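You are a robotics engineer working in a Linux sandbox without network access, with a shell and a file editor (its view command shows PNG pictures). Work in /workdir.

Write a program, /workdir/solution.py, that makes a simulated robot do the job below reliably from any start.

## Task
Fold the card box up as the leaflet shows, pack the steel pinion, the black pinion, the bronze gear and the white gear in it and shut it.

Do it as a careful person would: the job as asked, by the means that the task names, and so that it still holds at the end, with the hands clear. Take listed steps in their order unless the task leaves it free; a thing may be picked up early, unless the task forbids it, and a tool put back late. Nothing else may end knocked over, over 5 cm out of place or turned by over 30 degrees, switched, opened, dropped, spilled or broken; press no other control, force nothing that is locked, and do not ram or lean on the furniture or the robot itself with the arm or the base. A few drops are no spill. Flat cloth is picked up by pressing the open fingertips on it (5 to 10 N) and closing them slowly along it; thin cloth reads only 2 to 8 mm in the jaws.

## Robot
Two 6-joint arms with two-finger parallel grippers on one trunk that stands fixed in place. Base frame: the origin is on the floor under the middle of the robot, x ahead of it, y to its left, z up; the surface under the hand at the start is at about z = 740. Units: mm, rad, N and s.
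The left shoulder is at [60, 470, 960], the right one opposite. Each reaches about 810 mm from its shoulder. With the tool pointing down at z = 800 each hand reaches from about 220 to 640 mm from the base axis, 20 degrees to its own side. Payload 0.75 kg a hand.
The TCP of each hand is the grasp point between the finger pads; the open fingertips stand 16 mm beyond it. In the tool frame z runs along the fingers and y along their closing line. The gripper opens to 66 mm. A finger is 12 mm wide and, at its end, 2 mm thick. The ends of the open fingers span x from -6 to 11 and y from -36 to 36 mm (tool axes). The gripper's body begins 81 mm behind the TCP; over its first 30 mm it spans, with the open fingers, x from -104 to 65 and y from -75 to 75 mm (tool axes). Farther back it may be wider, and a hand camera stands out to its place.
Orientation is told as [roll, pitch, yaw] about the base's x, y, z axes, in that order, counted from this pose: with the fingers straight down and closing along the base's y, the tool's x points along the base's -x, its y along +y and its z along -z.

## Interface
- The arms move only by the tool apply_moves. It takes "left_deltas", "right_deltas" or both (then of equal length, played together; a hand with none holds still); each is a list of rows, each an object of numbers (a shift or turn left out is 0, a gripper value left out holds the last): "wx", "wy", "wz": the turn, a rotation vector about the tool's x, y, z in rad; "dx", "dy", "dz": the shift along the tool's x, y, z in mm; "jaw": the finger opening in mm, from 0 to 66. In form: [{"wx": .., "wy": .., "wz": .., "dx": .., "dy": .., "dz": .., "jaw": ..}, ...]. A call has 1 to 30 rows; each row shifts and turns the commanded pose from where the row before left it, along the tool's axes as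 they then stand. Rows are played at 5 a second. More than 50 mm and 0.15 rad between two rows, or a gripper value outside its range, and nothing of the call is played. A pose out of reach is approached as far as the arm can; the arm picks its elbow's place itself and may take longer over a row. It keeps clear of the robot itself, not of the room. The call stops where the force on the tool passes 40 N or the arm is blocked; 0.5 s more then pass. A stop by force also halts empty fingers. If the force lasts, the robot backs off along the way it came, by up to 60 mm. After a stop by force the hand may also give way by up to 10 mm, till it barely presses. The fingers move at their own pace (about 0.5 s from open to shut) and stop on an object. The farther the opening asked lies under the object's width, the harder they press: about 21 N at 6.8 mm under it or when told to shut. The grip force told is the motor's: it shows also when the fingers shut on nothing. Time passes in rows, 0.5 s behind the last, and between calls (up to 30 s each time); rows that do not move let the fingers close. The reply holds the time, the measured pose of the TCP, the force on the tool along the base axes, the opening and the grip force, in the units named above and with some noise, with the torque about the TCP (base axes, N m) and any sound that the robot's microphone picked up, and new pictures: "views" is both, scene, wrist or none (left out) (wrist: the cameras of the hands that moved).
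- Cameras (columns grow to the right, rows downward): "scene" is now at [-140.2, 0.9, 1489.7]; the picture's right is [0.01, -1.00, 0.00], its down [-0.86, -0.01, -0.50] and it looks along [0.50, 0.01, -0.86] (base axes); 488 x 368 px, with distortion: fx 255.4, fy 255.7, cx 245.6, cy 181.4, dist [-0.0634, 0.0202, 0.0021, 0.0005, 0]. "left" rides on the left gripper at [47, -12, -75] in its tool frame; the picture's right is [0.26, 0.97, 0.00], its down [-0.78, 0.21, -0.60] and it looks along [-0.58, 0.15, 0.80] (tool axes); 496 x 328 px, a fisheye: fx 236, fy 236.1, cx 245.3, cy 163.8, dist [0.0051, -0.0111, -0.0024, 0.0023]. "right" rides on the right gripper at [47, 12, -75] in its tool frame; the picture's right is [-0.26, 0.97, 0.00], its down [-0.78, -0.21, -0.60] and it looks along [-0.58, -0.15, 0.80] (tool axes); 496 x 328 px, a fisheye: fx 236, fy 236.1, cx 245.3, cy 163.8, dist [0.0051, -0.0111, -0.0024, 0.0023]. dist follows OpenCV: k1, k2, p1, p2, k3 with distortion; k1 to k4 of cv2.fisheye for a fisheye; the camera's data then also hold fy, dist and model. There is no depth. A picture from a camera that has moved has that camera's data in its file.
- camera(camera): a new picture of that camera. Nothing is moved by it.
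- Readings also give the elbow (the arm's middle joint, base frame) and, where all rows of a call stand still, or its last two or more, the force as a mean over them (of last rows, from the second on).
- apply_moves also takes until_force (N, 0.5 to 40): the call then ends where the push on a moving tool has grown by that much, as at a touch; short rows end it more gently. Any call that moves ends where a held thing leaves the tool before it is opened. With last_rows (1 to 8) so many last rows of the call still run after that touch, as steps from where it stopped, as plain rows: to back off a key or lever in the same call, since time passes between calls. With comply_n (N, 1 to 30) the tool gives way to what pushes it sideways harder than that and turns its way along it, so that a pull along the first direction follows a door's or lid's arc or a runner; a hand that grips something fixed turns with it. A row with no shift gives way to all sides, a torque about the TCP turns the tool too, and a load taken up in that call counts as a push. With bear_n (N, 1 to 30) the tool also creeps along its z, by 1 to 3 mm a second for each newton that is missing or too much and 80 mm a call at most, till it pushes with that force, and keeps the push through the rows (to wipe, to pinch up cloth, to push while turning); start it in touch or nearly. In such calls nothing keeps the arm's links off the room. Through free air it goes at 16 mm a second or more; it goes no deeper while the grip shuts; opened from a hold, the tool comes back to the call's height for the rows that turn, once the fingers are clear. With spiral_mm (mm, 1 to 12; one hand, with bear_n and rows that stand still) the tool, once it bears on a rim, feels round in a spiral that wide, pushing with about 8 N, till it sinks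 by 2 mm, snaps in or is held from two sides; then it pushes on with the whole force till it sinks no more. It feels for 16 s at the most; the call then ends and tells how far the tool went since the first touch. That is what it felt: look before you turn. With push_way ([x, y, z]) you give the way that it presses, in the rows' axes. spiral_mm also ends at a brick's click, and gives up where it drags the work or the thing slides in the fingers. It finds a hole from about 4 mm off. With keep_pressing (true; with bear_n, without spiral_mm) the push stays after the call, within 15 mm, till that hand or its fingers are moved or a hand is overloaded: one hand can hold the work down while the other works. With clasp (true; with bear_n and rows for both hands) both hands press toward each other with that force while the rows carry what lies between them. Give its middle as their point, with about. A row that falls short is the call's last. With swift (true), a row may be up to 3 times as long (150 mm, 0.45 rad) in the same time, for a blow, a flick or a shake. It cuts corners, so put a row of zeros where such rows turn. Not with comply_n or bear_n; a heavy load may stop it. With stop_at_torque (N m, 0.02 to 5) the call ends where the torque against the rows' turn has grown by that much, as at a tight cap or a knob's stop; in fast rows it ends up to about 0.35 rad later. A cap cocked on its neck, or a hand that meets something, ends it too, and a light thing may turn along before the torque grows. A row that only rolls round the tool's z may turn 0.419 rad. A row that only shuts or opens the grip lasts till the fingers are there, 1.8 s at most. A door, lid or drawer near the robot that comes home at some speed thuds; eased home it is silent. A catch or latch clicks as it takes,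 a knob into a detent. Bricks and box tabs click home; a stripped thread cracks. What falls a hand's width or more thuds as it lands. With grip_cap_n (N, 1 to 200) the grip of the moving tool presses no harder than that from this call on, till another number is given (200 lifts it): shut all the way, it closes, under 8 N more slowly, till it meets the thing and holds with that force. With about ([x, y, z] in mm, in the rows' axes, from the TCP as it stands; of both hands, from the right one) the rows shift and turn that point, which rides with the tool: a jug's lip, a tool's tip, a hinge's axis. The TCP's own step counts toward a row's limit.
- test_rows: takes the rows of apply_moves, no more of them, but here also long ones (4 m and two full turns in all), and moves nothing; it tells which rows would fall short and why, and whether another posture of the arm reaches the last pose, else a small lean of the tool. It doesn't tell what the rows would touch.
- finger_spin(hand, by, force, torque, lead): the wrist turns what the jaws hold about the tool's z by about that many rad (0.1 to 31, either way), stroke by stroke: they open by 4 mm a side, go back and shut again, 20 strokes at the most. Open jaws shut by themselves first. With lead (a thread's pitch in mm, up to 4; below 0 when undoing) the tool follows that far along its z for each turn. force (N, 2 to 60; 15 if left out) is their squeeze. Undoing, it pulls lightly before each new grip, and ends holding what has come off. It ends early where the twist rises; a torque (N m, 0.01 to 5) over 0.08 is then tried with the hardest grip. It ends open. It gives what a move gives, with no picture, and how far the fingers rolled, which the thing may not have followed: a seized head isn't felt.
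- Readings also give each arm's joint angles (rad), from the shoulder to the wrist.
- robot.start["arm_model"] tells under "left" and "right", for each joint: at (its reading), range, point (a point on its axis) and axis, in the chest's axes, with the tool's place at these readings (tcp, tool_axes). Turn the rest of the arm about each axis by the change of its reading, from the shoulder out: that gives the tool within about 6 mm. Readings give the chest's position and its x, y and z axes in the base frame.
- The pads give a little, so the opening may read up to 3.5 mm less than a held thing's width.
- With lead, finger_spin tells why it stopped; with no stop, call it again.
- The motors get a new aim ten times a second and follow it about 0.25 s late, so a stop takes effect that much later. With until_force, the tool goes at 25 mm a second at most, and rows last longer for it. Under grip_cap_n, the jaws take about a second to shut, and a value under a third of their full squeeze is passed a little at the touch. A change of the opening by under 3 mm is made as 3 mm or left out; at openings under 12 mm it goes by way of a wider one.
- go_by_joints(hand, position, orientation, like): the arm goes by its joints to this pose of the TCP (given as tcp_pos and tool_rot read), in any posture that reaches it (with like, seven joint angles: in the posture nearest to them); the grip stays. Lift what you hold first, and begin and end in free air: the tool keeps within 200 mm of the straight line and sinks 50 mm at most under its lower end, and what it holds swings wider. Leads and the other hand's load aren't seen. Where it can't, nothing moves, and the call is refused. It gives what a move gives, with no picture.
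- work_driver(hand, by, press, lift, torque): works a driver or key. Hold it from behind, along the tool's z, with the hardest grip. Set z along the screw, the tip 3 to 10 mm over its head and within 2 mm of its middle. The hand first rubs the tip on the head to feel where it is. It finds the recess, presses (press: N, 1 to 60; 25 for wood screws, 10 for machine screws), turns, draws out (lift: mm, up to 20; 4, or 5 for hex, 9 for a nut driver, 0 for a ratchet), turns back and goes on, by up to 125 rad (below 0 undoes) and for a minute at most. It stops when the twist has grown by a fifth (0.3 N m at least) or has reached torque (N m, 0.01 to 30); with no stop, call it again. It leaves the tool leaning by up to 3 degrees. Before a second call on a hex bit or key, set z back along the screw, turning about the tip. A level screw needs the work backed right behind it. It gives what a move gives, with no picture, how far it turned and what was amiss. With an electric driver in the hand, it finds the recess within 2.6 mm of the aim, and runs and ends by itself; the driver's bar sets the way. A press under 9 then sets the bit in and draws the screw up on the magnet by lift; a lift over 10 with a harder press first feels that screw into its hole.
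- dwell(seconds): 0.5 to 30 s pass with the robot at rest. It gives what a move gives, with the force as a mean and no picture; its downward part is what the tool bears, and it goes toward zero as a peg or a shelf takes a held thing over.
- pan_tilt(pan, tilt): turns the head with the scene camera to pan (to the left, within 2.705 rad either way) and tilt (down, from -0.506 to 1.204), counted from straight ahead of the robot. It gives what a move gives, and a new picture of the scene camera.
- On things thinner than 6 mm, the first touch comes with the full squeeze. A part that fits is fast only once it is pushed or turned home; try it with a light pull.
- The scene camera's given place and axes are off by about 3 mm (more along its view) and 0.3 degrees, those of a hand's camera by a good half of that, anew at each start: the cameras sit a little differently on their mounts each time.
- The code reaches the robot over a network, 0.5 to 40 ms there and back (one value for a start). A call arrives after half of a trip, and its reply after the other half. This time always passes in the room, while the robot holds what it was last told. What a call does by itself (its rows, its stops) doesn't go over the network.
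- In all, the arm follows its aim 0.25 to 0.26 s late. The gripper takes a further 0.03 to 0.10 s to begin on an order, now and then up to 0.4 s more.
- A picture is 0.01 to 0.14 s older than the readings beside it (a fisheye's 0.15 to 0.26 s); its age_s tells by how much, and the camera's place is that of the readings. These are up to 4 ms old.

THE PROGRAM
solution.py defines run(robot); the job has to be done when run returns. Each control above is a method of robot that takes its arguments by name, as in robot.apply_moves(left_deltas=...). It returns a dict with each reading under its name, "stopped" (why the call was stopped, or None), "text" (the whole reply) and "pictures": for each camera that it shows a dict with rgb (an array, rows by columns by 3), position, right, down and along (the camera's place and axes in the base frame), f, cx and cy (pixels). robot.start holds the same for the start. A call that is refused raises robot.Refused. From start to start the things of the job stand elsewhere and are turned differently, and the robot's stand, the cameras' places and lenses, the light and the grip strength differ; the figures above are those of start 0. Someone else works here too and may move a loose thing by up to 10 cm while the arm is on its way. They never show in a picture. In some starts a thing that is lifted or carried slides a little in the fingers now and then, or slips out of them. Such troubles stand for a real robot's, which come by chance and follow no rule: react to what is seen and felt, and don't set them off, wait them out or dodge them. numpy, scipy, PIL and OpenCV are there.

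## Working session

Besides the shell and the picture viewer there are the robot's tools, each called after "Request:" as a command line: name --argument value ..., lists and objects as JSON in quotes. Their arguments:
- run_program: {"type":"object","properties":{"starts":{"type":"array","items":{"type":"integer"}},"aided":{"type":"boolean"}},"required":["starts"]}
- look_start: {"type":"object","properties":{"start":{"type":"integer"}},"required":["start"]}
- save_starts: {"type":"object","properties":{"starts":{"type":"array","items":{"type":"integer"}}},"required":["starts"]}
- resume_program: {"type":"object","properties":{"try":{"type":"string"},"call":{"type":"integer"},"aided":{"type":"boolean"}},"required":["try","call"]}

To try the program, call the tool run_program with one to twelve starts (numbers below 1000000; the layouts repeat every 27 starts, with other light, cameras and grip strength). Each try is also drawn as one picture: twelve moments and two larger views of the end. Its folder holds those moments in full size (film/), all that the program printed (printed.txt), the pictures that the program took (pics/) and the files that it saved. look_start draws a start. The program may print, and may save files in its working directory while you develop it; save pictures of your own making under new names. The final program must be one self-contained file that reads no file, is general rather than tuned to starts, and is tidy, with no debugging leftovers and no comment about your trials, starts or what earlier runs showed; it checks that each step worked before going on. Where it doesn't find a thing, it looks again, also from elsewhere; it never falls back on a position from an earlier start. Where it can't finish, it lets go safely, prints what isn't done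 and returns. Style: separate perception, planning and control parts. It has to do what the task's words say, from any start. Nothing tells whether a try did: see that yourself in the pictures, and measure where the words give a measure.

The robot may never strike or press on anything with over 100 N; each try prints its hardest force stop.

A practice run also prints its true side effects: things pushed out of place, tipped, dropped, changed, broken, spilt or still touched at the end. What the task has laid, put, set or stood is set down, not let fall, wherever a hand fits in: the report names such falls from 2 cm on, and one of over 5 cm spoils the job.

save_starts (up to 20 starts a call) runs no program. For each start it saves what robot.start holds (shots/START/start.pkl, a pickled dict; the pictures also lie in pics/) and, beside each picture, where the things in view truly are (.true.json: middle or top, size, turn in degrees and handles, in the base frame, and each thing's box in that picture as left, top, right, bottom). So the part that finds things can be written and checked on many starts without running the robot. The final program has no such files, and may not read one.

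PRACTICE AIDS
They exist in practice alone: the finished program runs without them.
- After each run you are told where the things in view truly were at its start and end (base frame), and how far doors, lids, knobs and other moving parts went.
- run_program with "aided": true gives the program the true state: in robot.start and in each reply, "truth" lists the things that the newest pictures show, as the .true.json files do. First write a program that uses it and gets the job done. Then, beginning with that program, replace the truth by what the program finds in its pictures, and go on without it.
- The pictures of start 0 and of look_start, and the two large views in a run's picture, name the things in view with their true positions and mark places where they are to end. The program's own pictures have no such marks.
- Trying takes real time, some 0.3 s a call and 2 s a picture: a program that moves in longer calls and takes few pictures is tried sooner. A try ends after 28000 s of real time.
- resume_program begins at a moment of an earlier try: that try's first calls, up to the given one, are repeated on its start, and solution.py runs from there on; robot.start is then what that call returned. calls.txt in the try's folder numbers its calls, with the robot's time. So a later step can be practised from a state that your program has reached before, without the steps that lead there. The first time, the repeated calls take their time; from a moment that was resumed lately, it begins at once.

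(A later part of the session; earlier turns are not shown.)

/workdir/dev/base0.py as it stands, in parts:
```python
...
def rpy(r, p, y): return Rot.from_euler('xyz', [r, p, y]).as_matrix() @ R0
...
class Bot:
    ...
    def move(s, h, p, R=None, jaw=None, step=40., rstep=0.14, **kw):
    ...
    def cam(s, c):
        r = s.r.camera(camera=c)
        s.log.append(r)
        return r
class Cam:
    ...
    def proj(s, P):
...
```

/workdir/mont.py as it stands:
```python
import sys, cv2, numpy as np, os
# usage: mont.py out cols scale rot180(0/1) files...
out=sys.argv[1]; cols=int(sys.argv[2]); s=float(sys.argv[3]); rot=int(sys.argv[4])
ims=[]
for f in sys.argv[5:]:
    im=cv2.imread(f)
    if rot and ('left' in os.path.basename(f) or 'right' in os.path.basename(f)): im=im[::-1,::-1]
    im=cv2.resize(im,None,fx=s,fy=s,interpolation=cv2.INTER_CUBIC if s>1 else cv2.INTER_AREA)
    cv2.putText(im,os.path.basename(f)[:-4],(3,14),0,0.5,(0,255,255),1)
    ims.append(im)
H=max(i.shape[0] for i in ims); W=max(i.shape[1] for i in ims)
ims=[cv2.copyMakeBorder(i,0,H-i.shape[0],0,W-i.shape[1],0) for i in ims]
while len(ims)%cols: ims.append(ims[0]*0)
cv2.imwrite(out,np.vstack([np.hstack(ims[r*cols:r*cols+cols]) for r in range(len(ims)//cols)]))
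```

View /workdir/tmp/a.png

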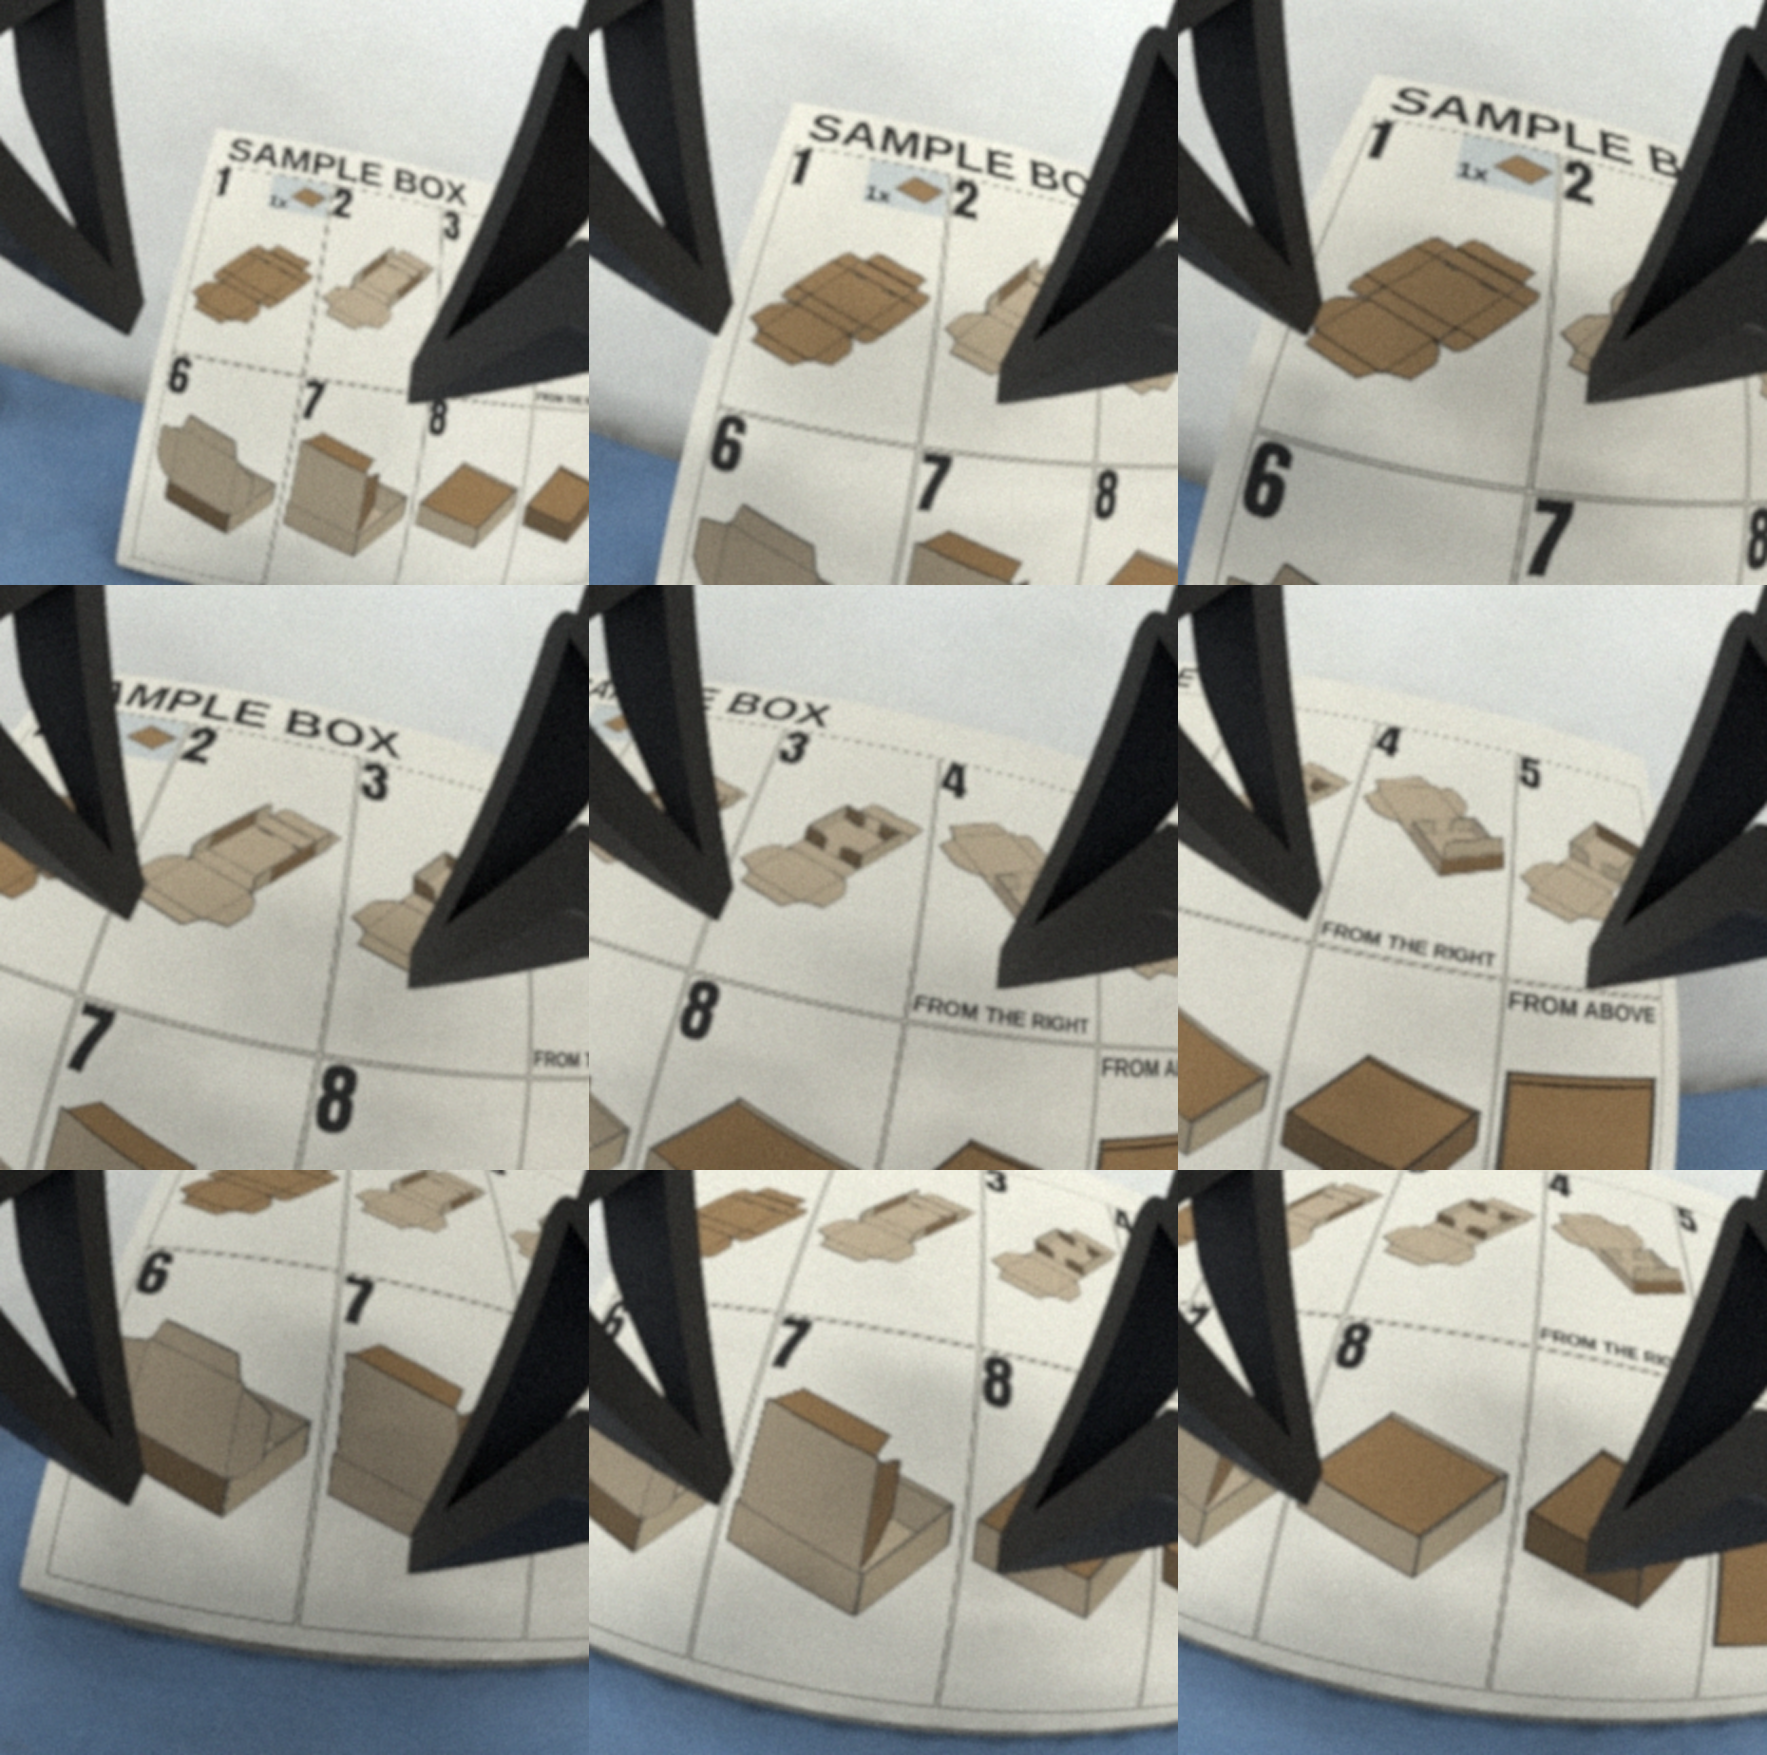

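```bash
cd /workdir; cat > tmp/geo.py <<'E'
import json, numpy as np, glob, collections
from scipy.optimize import least_squares
np.set_printoptions(precision=2, suppress=True, linewidth=200)
obs=[];P0=[]
for i in range(27):
    d={}
    for c in ('scene','left','right'):
        for t in json.load(open(f'shots/{i}/pics/000_{c}.true.json'))['things']: d[t['name']]=t
    P0.append(d['card box']['centre'][:2]+[np.radians(d['card box']['yaw'])])
    for n,t in d.items():
        if not n.startswith('card'): continue
        for k in ('centre','pivot','top'):
            if k in t: obs.append((i,n+' '+k,t[k]))
        if 'handles' in t: obs.append((i,n+' handle',t['handles'][0]))
names=sorted({o[1] for o in obs})
P=np.array(P0)
for it in range(30):
    loc=collections.defaultdict(list)
    for i,n,p in obs:
        c,s=np.cos(P[i,2]),np.sin(P[i,2]); d=np.array(p[:2])-P[i,:2]
        loc[n].append([c*d[0]+s*d[1],-s*d[0]+c*d[1],p[2]])
    M={n:np.mean(v,0) for n,v in loc.items()}
    for i in range(27):
        A=np.array([M[n][:2] for j,n,p in obs if j==i]);B=np.array([p[:2] for j,n,p in obs if j==i])
        a,b=A-A.mean(0),B-B.mean(0); th=np.arctan2((a[:,0]*b[:,1]-a[:,1]*b[:,0]).sum(),(a*b).sum())
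        c,s=np.cos(th),np.sin(th); P[i]=[*(B.mean(0)-np.array([[c,-s],[s,c]])@A.mean(0)),th]
for n in names: print(n,M[n],np.std(loc[n],0)[:2],len(loc[n]))
np.save('tmp/poses.npy',P); print(P[0],np.degrees(P[0,2]))
E
python3 tmp/geo.py; python3 - <<'E'
import pickle
for i in range(27):
    s=pickle.load(open(f'/workdir/shots/{i}/start.pkl','rb'))
    print(i,s['left_tcp_pos'],s['left_tool_rot'],s['right_tcp_pos'],s['right_tool_rot'],s['head pan, tilt'],s['pictures']['scene']['position'],s['pictures']['scene']['f'],s['pictures']['left']['f'],s['left_opening'])
E
```

```text
card box back wall centre [ -0.04 108.25 741.  ] [0.23 0.35] 25
card box back wall pivot [  0.02  81.63 741.04] [0.28 0.28] 25
card box centre [ -0.07   0.   741.  ] [0.21 0.27] 27
card box front wall centre [   0.27 -108.3   741.04] [0.26 0.26] 24
card box front wall pivot [  0.18 -81.53 741.  ] [0.33 0.27] 24
card box inner wall centre [   0.31 -167.66  741.05] [0.26 0.27] 21
card box inner wall handle [   0.34 -185.72  741.05] [0.26 0.22] 21
card box inner wall pivot [   0.21 -141.34  741.05] [0.25 0.29] 21
card box inside top [  0.18   1.67 743.  ] [0.3  0.24] 27
card box left back ear centre [-108.05  107.13  741.07] [0.3  0.25] 14
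card box left back ear handle [-97.49 130.21 741.07] [0.3  0.35] 14
card box left back ear pivot [-108.76   77.98  741.07] [0.18 0.29] 14
card box left front ear centre [-107.93 -107.65  741.  ] [0.3  0.27] 14
card box left front ear handle [ -97.22 -130.23  741.  ] [0.3  0.28] 14
card box left front ear pivot [-108.43  -78.31  741.  ] [0.3  0.26] 14
card box left lid wing centre [-97.75 214.49 741.  ] [0.33 0.25] 18
card box left lid wing handle [-114.3   226.88  741.  ] [0.27 0.31] 18
card box left lid wing pivot [-77.19 211.24 741.  ] [0.3  0.25] 18
card box left side centre [-108.22   -0.1   741.07] [0.2  0.28] 15
card box left side pivot [-81.45  -0.11 741.07] [0.33 0.24] 15
card box lid centre [ -0.29 211.18 741.  ] [0.26 0.29] 25
card box lid flap centre [ -0.42 309.45 741.  ] [0.26 0.19] 13
card box lid flap handle [ -0.3  324.63 741.  ] [0.17 0.25] 13
card box lid flap pivot [ -0.33 287.44 741.  ] [0.3  0.22] 13
card box lid pivot [ -0.13 134.54 741.04] [0.26 0.23] 25
card box right back ear centre [107.91 107.74 741.  ] [0.21 0.3 ] 19
card box right back ear handle [103.65 130.3  741.  ] [0.26 0.24] 19
card box right back ear pivot [108.7   78.37 741.  ] [0.31 0.29] 19
card box right front ear centre [ 108.32 -107.43  741.  ] [0.24 0.29] 21
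card box right front ear handle [ 103.98 -130.11  741.  ] [0.28 0.26] 21
card box right front ear pivot [108.93 -78.   741.  ] [0.31 0.28] 21
card box right lid wing centre [ 97.12 214.79 741.  ] [0.28 0.26] 19
card box right lid wing handle [113.62 227.16 741.  ] [0.24 0.22] 19
card box right lid wing pivot [ 76.81 211.37 741.  ] [0.29 0.21] 19
card box right side centre [108.18   0.21 741.  ] [0.26 0.26] 18
card box right side pivot [ 81.61   0.1  741.  ] [0.3  0.29] 18
card box wall top centre [   0.35 -138.17  741.04] [0.22 0.32] 24
card box wall top pivot [   0.3  -134.72  741.04] [0.3  0.28] 24
[381.1   27.68  -0.01] -0.52454836735538
0 [364.8, 205.2, 1048.9] [0.009, 0.007, 0.0] [344.3, -80.1, 1009.1] [-0.009, 0.011, 0.003] [0.014, 1.044] [-1.4020e+02  9.0000e-01  1.4897e+03] 255.4 236.0 66.0
1 [471.7, 310.8, 980.0] [0.007, 0.011, -0.002] [348.6, -60.7, 1008.1] [-0.012, 0.009, 0.002] [-0.325, 1.038] [-143.3  -21.4 1490.1] 199.0 236.0 65.9
2 [360.4, 212.4, 988.8] [0.009, 0.007, -0.002] [285.8, -47.5, 1023.9] [-0.012, 0.005, 0.0] [0.232, 1.117] [-146.7   14.3 1485.1] 199.3 236.0 66.1
3 [359.2, 214.6, 993.2] [0.009, 0.007, -0.002] [273.9, -94.7, 1055.6] [-0.011, 0.007, 0.002] [0.003, 0.96] [-1.3480e+02  2.0000e-01  1.4957e+03] 254.9 236.0 65.9
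4 [346.0, 73.2, 1035.3] [0.012, 0.009, 0.0] [414.4, -312.5, 968.7] [-0.002, 0.01, 0.002] [0.161, 1.019] [-139.4   10.9 1491.5] 261.2 236.0 65.9
5 [335.1, 115.0, 990.3] [0.009, 0.007, 0.0] [360.7, -211.1, 988.8] [-0.009, 0.009, 0.002] [0.061, 1.126] [-145.8    3.7 1484.5] 200.1 236.0 66.0
6 [328.5, 132.8, 1035.1] [0.009, 0.007, -0.002] [327.9, -133.8, 1036.1] [-0.009, 0.007, 0.002] [0.086, 0.815] [-127.3    6.8 1506.7] 215.0 236.0 66.0
7 [276.0, 90.6, 1063.3] [0.011, 0.005, -0.002] [312.5, -167.1, 1060.4] [-0.009, 0.005, 0.0] [-0.335, 0.894] [-132.9  -25.8 1497.4] 201.6 236.0 66.1
8 [347.6, 64.2, 1003.2] [0.01, 0.009, -0.002] [385.8, -228.1, 999.2] [-0.005, 0.009, 0.002] [-0.255, 0.993] [-139.1  -17.7 1493.3] 193.6 236.0 65.9
9 [421.3, 223.7, 985.8] [0.005, 0.01, -0.002] [321.8, -147.4, 1004.9] [-0.008, 0.005, 0.0] [0.346, 1.159] [-151.6   20.  1482.5] 194.2 236.0 66.0
10 [407.5, 292.2, 1057.0] [0.004, 0.009, 0.0] [382.5, -637.9, 1031.7] [0.016, 0.035, -0.002] [0.012, 0.799] [-1.2640e+02  9.0000e-01  1.5079e+03] 207.3 236.0 66.0
11 [322.3, 147.0, 1047.3] [0.009, 0.007, 0.0] [272.2, -99.9, 1068.1] [-0.011, 0.005, 0.0] [0.096, 1.091] [-143.6    6.2 1486.7] 261.7 236.0 66.0
12 [341.9, 240.7, 1076.5] [0.005, 0.009, -0.002] [339.8, -97.4, 1012.1] [-0.009, 0.005, 0.0] [-0.117, 0.871] [-130.4   -9.1 1502.3] 266.2 236.0 65.9
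13 [359.1, 674.0, 991.1] [-0.021, 0.03, 0.001] [418.7, -286.0, 983.4] [-0.005, 0.007, 0.002] [-0.063, 1.08] [-142.7   -4.  1487.4] 207.8 236.0 66.0
14 [285.2, 55.9, 1066.4] [0.012, 0.005, 0.0] [371.1, -193.0, 1026.1] [-0.005, 0.007, 0.002] [-0.394, 0.916] [-138.2  -28.6 1498.8] 197.0 236.0 65.9
15 [266.9, 115.0, 1068.2] [0.009, 0.005, 0.0] [317.4, -157.2, 1063.0] [-0.009, 0.009, 0.002] [0.267, 1.068] [-144.1   17.2 1488.2] 211.7 236.0 66.0
16 [348.3, 232.1, 1070.2] [0.009, 0.009, -0.002] [342.3, -89.7, 1003.6] [-0.011, 0.009, 0.0] [0.255, 1.065] [-143.6   16.5 1488.5] 224.4 236.0 66.0
17 [318.2, 155.4, 1067.0] [0.007, 0.007, -0.001] [345.5, -76.9, 1012.5] [-0.01, 0.009, 0.002] [-0.122, 1.028] [-139.6   -8.2 1490.9] 207.9 236.0 66.0
18 [388.6, 155.4, 981.3] [0.01, 0.008, -0.001] [383.0, -167.4, 986.4] [-0.009, 0.009, 0.002] [-0.052, 1.004] [-137.6   -3.6 1492.6] 226.2 236.0 65.9
19 [341.4, 93.9, 1004.4] [0.011, 0.009, -0.002] [355.8, -219.4, 1016.5] [-0.005, 0.009, 0.0] [-0.187, 0.859] [-130.6  -14.4 1503.2] 227.3 236.0 66.1
20 [372.7, 189.4, 967.7] [0.007, 0.009, -0.002] [334.4, -116.3, 1008.4] [-0.01, 0.009, 0.0] [-0.288, 1.089] [-145.8  -18.1 1486.8] 212.4 236.0 66.1
21 [378.1, 178.9, 973.9] [0.009, 0.009, 0.0] [372.8, -188.7, 1004.0] [-0.007, 0.011, 0.0] [-0.257, 0.878] [-132.8  -19.5 1501.8] 236.9 236.0 66.1
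22 [332.5, 122.0, 1005.4] [0.01, 0.007, 0.0] [452.0, -294.9, 1004.1] [-0.005, 0.009, 0.002] [-0.283, 0.915] [-135.2  -20.8 1498.9] 194.7 236.0 65.9
23 [454.2, 270.3, 981.8] [0.005, 0.012, -0.002] [348.7, -59.4, 1004.5] [-0.012, 0.009, 0.004] [-0.195, 0.927] [-134.3  -14.3 1498. ] 249.1 236.0 65.9
24 [337.2, 110.2, 1040.7] [0.012, 0.007, -0.002] [406.4, -262.6, 1051.1] [-0.007, 0.009, -0.005] [-0.094, 1.066] [-141.9   -6.1 1488.3] 196.2 236.0 65.9
25 [357.3, 217.7, 1062.7] [0.007, 0.007, -0.002] [286.6, -42.7, 1041.4] [-0.012, 0.005, 0.0] [-0.021, 1.018] [-1.3790e+02 -1.4000e+00  1.4905e+03] 230.7 236.0 65.9
26 [343.7, 84.6, 977.1] [0.01, 0.007, 0.0] [403.8, -263.4, 1022.1] [-0.007, 0.009, 0.002] [0.122, 0.92] [-133.1    9.1 1498.5] 237.2 236.0 66.0
```

```bash
cd /workdir; cat > dev/e1.py <<'E'
def run(robot):
    b = Bot(robot)
    L=[]
    def shot(h):
        r=b.cam(h); L.append((h,{k:v for k,v in b.last.items() if k not in('pictures','truth')},r['pictures'][h]))
    b.move('left', [330, 420, 1000], rpy(0, 0, 0))
    for p, r in (([330,-60,900],(0,0.6,0)),([350,-100,850],(0,0.6,0)),([400,-60,850],(0,0.5,0)),([290,-40,830],(0,0.3,0)),([300,40,850],(0.3,0.3,0)),([380,60,860],(0.5,0.3,0)),
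                 ([380,-60,840],(0,0,0)),([380,-100,820],(0,0,1.0)),([380,-60,820],(0,0,1.57)),([380,-20,820],(0,-0.4,1.57)),([420,-40,820],(0,0.0,2.3)),([330,-60,830],(0,0.0,0.5)),([380,-30,820],(0,0,-0.8)),([380,0,820],(0.4,0,0)),([380,0,820],(0.8,0,0)),([330,-60,900],(0,0.6,0))):
        b.move('right', p, rpy(*r)); b.move('right',p); shot('right')
    b.move('right', [330, -420, 1000], rpy(0, 0, 0))
    for p, r in (([330,160,900],(0,0.6,0)),([350,250,850],(0,0.6,0)),([400,230,850],(0,0.5,0)),([290,240,830],(0,0.3,0)),([330,300,830],(0,0.5,0)),([300,40,850],(-0.3,0.3,0)),([380,0,860],(-0.5,0.3,0)),
                 ([380,100,840],(0,0,0)),([380,200,820],(0,0,-1.0)),([380,160,820],(0,0,-1.57)),([380,60,820],(0,-0.4,-1.57)),([420,100,820],(0,0.0,-2.3)),([330,160,830],(0,0.0,-0.5)),([380,130,820],(0,0,0.8)),([380,100,820],(-0.4,0,0)),([380,100,820],(-0.8,0,0)),([330,160,900],(0,0.6,0))):
        b.move('left', p, rpy(*r)); b.move('left',p); shot('left')
    # the hands look at each other
    b.move('left', [330, 130, 950], rpy(0, 0, 0))
    b.move('right', [330, -60, 970], rpy(0, -0.9, 1.45))
    for r in ((0,0,0),(0,0,-0.8),(0,0,-1.57),(0,0,-2.3)):
        b.move('left', [330, 130, 950], rpy(*r)); shot('right')
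    b.move('left', [330, 130, 950], rpy(0,0,-1.57),jaw=0); shot('right')
    pickle.dump(L, open('log.pkl', 'wb'))
E
cat dev/base0.py dev/e1.py > solution.py
python3 - <<'E'
exec(open('/workdir/dev/base0.py').read())
L=pickle.load(open('/workdir/runs/003_start0/log.pkl','rb'))
c=Cam(L[0]['pictures']['scene'])
x,y,th=381.1,27.68,np.radians(-0.525)
s=3
X,Y=np.meshgrid(np.arange(160,-160,-1/s),np.arange(360,-220,-1/s),indexing='ij')
P=np.stack([x+np.cos(th)*X-np.sin(th)*Y,y+np.sin(th)*X+np.cos(th)*Y,X*0+743],-1)
uv=c.proj(P).astype('f4')
im=cv2.remap(c.rgb,uv[...,0],uv[...,1],cv2.INTER_CUBIC)[...,::-1].copy()
for Yv in range(-200,360,20): cv2.putText(im,str(Yv),(int((360-Yv)*s)-10,15),0,0.4,(0,255,255)); cv2.line(im,(int((360-Yv)*s),20),(int((360-Yv)*s),30),(0,255,255))
for Xv in range(-140,160,20): cv2.putText(im,str(Xv),(0,int((160-Xv)*s)),0,0.4,(0,255,255))
cv2.imwrite('/workdir/tmp/a.png',im)
E
```

```text
(no output)
```

Request:
run_program --starts '[0]'

```text
start 0: the program ran to its end; ended at 96 s after 113 calls; force stops 0; side effects: none; picture: runs/005_start0/film.png
truly, at the start (base frame, mm): card box middle [381.0, 28.0, 741.0], turned 0.0 degrees; steel pinion middle [606.0, 103.0, 749.0], turned -39.0 degrees; card box inside top [381.0, 29.0, 743.0], turned 0.0 degrees; black pinion middle [591.0, 231.0, 749.0], turned 88.0 degrees; bronze gear middle [583.0, 299.0, 749.0], turned -73.0 degrees; white gear middle [583.0, -101.0, 749.0], turned 9.0 degrees; card box front wall middle [380.0, -81.0, 741.0], turned to -0.0 degrees (shut 90.0, open 0.0); card box wall top middle [380.0, -110.0, 741.0], turned to -0.0 degrees (shut 90.0, open 0.0); card box inner wall middle [380.0, -140.0, 741.0], turned to -0.0 degrees (shut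 90.0, open 0.0); card box left front ear middle [272.0, -79.0, 741.0], turned to -0.0 degrees (shut 90.0, open 0.0); card box left side middle [273.0, 29.0, 741.0], turned to -0.0 degrees (shut 90.0, open 0.0); card box right front ear middle [488.0, -81.0, 741.0], turned to -0.0 degrees (shut 90.0, open 0.0); card box lid middle [383.0, 239.0, 741.0], turned to 0.0 degrees (shut 90.0, open 0.0); card box back wall middle [382.0, 136.0, 741.0], turned to -0.0 degrees (shut 90.0, open 0.0); card box right side middle [489.0, 27.0, 741.0], turned to -0.0 degrees (shut 90.0, open 0.0); card box left lid wing middle [285.0, 243.0, 741.0], turned to 0.0 degrees (shut 90.0, open 0.0)
truly, at the end (base frame, mm): card box middle [381.0, 28.0, 741.0], turned 0.0 degrees; steel pinion middle [606.0, 103.0, 749.0], turned -39.0 degrees; card box inside top [381.0, 29.0, 743.0], turned 0.0 degrees; black pinion middle [591.0, 231.0, 749.0], turned 88.0 degrees; bronze gear middle [583.0, 299.0, 749.0], turned -73.0 degrees; white gear middle [583.0, -101.0, 749.0], turned 9.0 degrees; card box back wall middle [382.0, 136.0, 741.0], turned to -0.0 degrees (shut 90.0, open 0.0); card box left back ear middle [274.0, 136.0, 741.0], turned to 0.0 degrees (shut 90.0, open 0.0); card box lid middle [383.0, 239.0, 741.0], turned to 0.0 degrees (shut 90.0, open 0.0); card box left front ear middle [272.0, -79.0, 741.0], turned to -0.0 degrees (shut 90.0, open 0.0); card box left lid wing middle [285.0, 243.0, 741.0], turned to 0.0 degrees (shut 90.0, open 0.0); card box front wall middle [380.0, -81.0, 741.0], turned to -0.0 degrees (shut 90.0, open 0.0); card box left side middle [273.0, 29.0, 741.0], turned to -0.0 degrees (shut 90.0, open 0.0); card box wall top middle [380.0,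 -110.0, 741.0], turned to -0.0 degrees (shut 90.0, open 0.0); card box inner wall middle [380.0, -140.0, 741.0], turned to -0.0 degrees (shut 90.0, open 0.0); card box right back ear middle [490.0, 134.0, 741.0], turned to 0.0 degrees (shut 90.0, open 0.0)
truly, parts that move: card box front wall turns from 90 (shut) to 0 (open) degrees: -0 at the start, -0 to -0 on the way, -0 at the end; card box wall top turns from 90 (shut) to 0 (open) degrees: -0 at the start, -0 to -0 on the way, -0 at the end; card box inner wall turns from 90 (shut) to 0 (open) degrees: -0 at the start, -0 to -0 on the way, -0 at the end; card box left front ear turns from 90 (shut) to 0 (open) degrees: -0 at the start, -0 to -0 on the way, -0 at the end; card box left side turns from 90 (shut) to 0 (open) degrees: -0 at the start, -0 to -0 on the way, -0 at the end; card box right front ear turns from 90 (shut) to 0 (open) degrees: -0 at the start, -0 to -0 on the way, -0 at the end; card box lid turns from 90 (shut) to 0 (open) degrees: 0 at the start, 0 to 0 on the way, 0 at the end; card box back wall turns from 90 (shut) to 0 (open) degrees: -0 at the start, -0 to -0 on the way, -0 at the end
 [-1.8  0.2 -9.6] rot err [1.04 1.14 0.18] F [8.8, -8.3, -4.7] t 61.7
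left goal [380. 200. 820.] err [-2.1  1.2 -9.7] rot err [0.79 0.99 0.12] F [9.6, -8.4, -5.0] t 62.5
left goal [380. 160. 820.] err [-0.1  1.4  3.4] rot err [-0.28 -0.4   0.57] F [-6.9, 8.7, 1.6] t 64.0
left goal [380. 160. 820.] err [0.2 0.7 3.7] rot err [-0.29 -0.4   0.23] F [-8.3, 8.7, 1.9] t 64.8
left goal [380.  60. 820.] err [0.5 4.2 3.6] rot err [ 0.69 -0.11 -0.01] F [-8.6, 9.5, 1.9] t 65.9
left goal [380.  60. 820.] err [0.9 2.8 3.6] rot err [0.4  0.   0.17] F [-7.9, 8.2, 2.3] t 66.6
left goal [420. 100. 820.] err [0.4 1.2 3.1] rot err [-0.44 -0.15  0.34] F [-10.3, 11.1, 0.6] t 68.5
left goal [420. 100. 820.] err [1.  1.3 3.6] rot err [-0.27 -0.3   0.29] F [-9.5, 11.1, 0.9] t 69.2
left goal [330. 160. 830.] err [ 1.4  1.6 -7.9] rot err [ 0.85  0.71 -0.46] F [8.2, -8.4, -4.1] t 72.4
left goal [330. 160. 830.] err [ 0.9  1.9 -7.6] rot err [ 0.85  0.71 -0.46] F [8.4, -9.2, -4.2] t 73.1
left goal [380. 130. 820.] err [-0.7  0.3  4.7] rot err [-0.44 -0.45 -0.57] F [-8.6, 8.8, 1.2] t 75.7
left goal [380. 130. 820.] err [-0.2 -0.2  5. ] rot err [-0.36 -0.37 -0.23] F [-8.7, 8.0, 0.6] t 76.4
left goal [380. 100. 820.] err [-1.5  1.5 -9.2] rot err [ 0.8   0.69 -0.12] F [8.5, -8.5, -4.0] t 78.4
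left goal [380. 100. 820.] err [-1.5  1.3 -9.1] rot err [ 0.63  0.8  -0.  ] F [8.6, -8.7, -4.0] t 79.1
left goal [380. 100. 820.] err [-0.4 -0.8 -4.1] rot err [ 0.74 -0.   -0.29] F [4.8, -5.2, -2.6] t 80.3
left goal [380. 100. 820.] err [-0.1 -0.9 -3.3] rot err [ 0.34  0.11 -0.17] F [4.8, -4.6, -2.3] t 81.0
left goal [330. 160. 900.] err [1.1 0.3 4.2] rot err [-0.57 -0.57  0.27] F [-10.8, 9.0, 0.1] t 83.2
left goal [330. 160. 900.] err [1.1 0.5 4.5] rot err [-0.43 -0.46  0.29] F [-10.8, 9.4, -0.4] t 83.9
left goal [330. 130. 950.] err [ 1.1  0.  -9.2] rot err [ 1.03  1.09 -0.01] F [9.9, -9.9, 0.4] t 85.4
right goal [330. -60. 970.] err [-0.1 -3.2  4.2] rot err [ 0.36 -0.36 -0.18] F [-6.5, -7.0, -0.3] t 88.6
left goal [330. 130. 950.] err [ 1.1  0.5 -9. ] rot err [ 0.97  0.69 -0.12] F [7.5, -8.5, -0.3] t 89.3
left goal [330. 130. 950.] err [ 1.   1.3 -9.2] rot err [1.06 0.63 0.11] F [6.4, -7.7, -1.2] t 91.1
left goal [330. 130. 950.] err [ 1.  1. -9.] rot err [0.91 0.52 0.58] F [8.9, -10.3, -0.7] t 92.8
left goal [330. 130. 950.] err [ 0.7  1.5 -8.7] rot err [1.11 0.47 0.58] F [3.7, -4.5, -2.7] t 94.6
left goal [330. 130. 950.] err [ 0.5  1.3 -8.4] rot err [ 1.03  0.4  -0.34] F [6.1, -7.8, 0.7] t 96.3
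```

View /workdir/tmp/a.png

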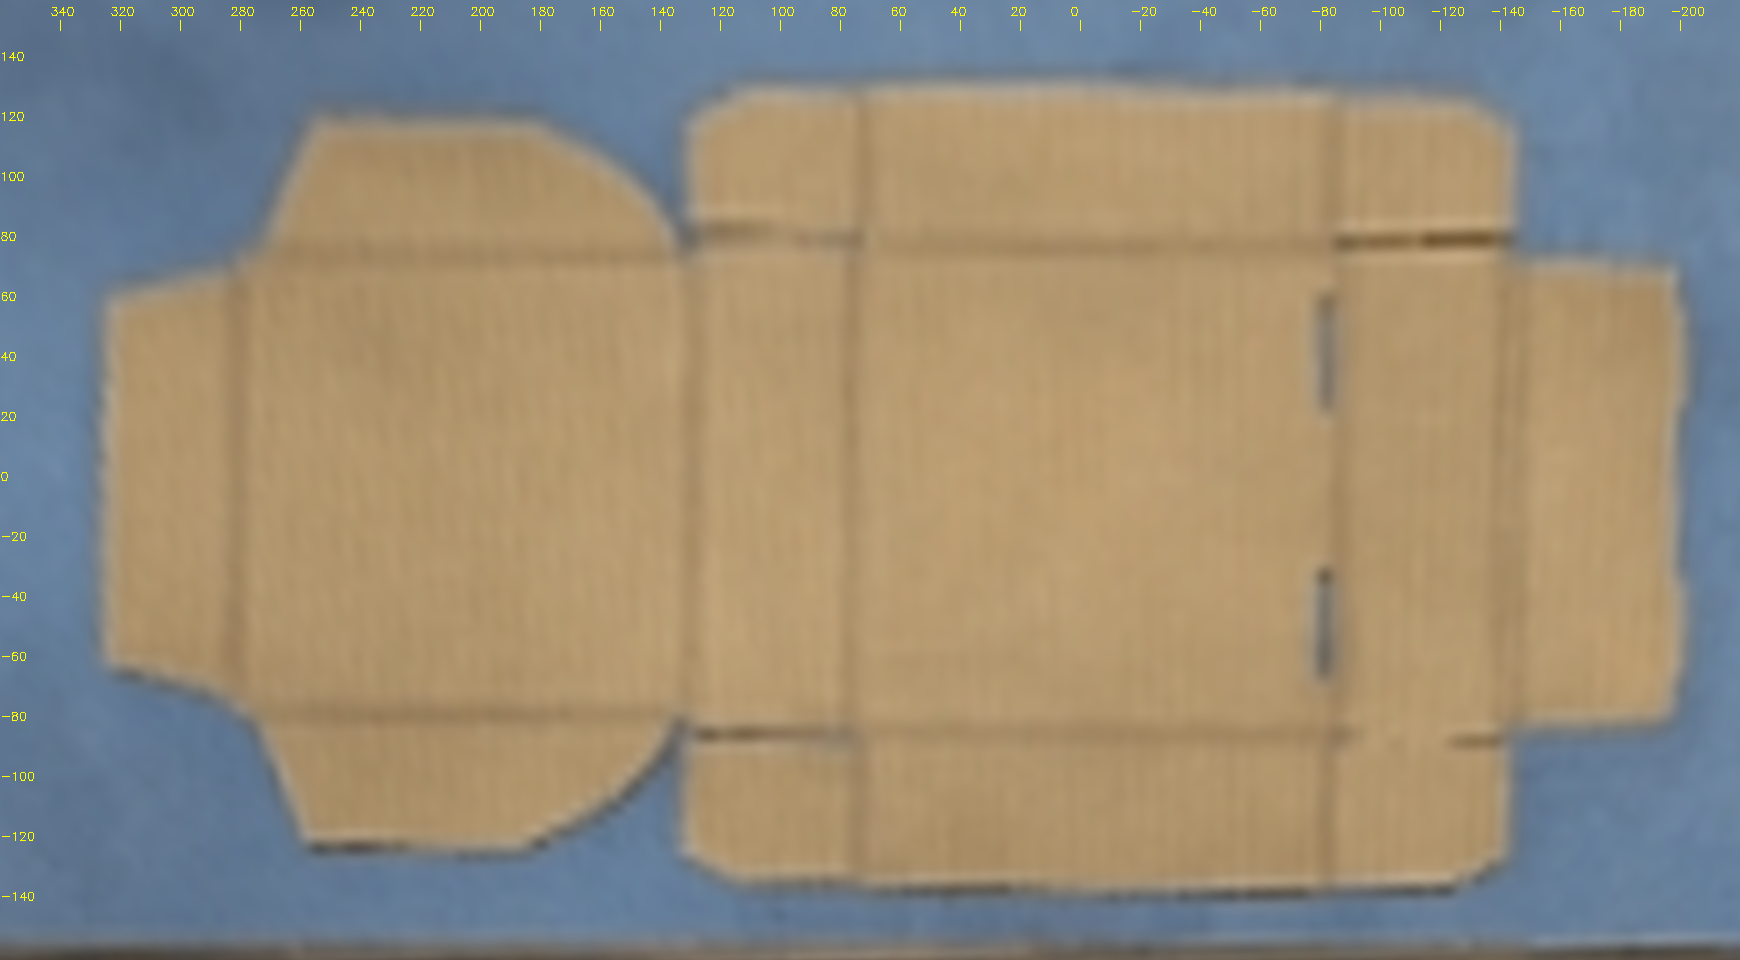

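```bash
cd /workdir; P=runs/005_start0/pics; F=$(ls $P/*right.png | tail -5); python3 mont.py tmp/a.png 3 1.25 1 $F runs/005_start0/film/11*.png; grep -c . runs/005_start0/printed.txt; grep STOP runs/005_start0/printed.txt; python3 -c "
import cv2; print(cv2.imread('runs/005_start0/film.png').shape, cv2.imread('$(ls runs/005_start0/film/11*.png)').shape)"
```

```text
75
(1000, 1280, 3) (400, 640, 3)
```

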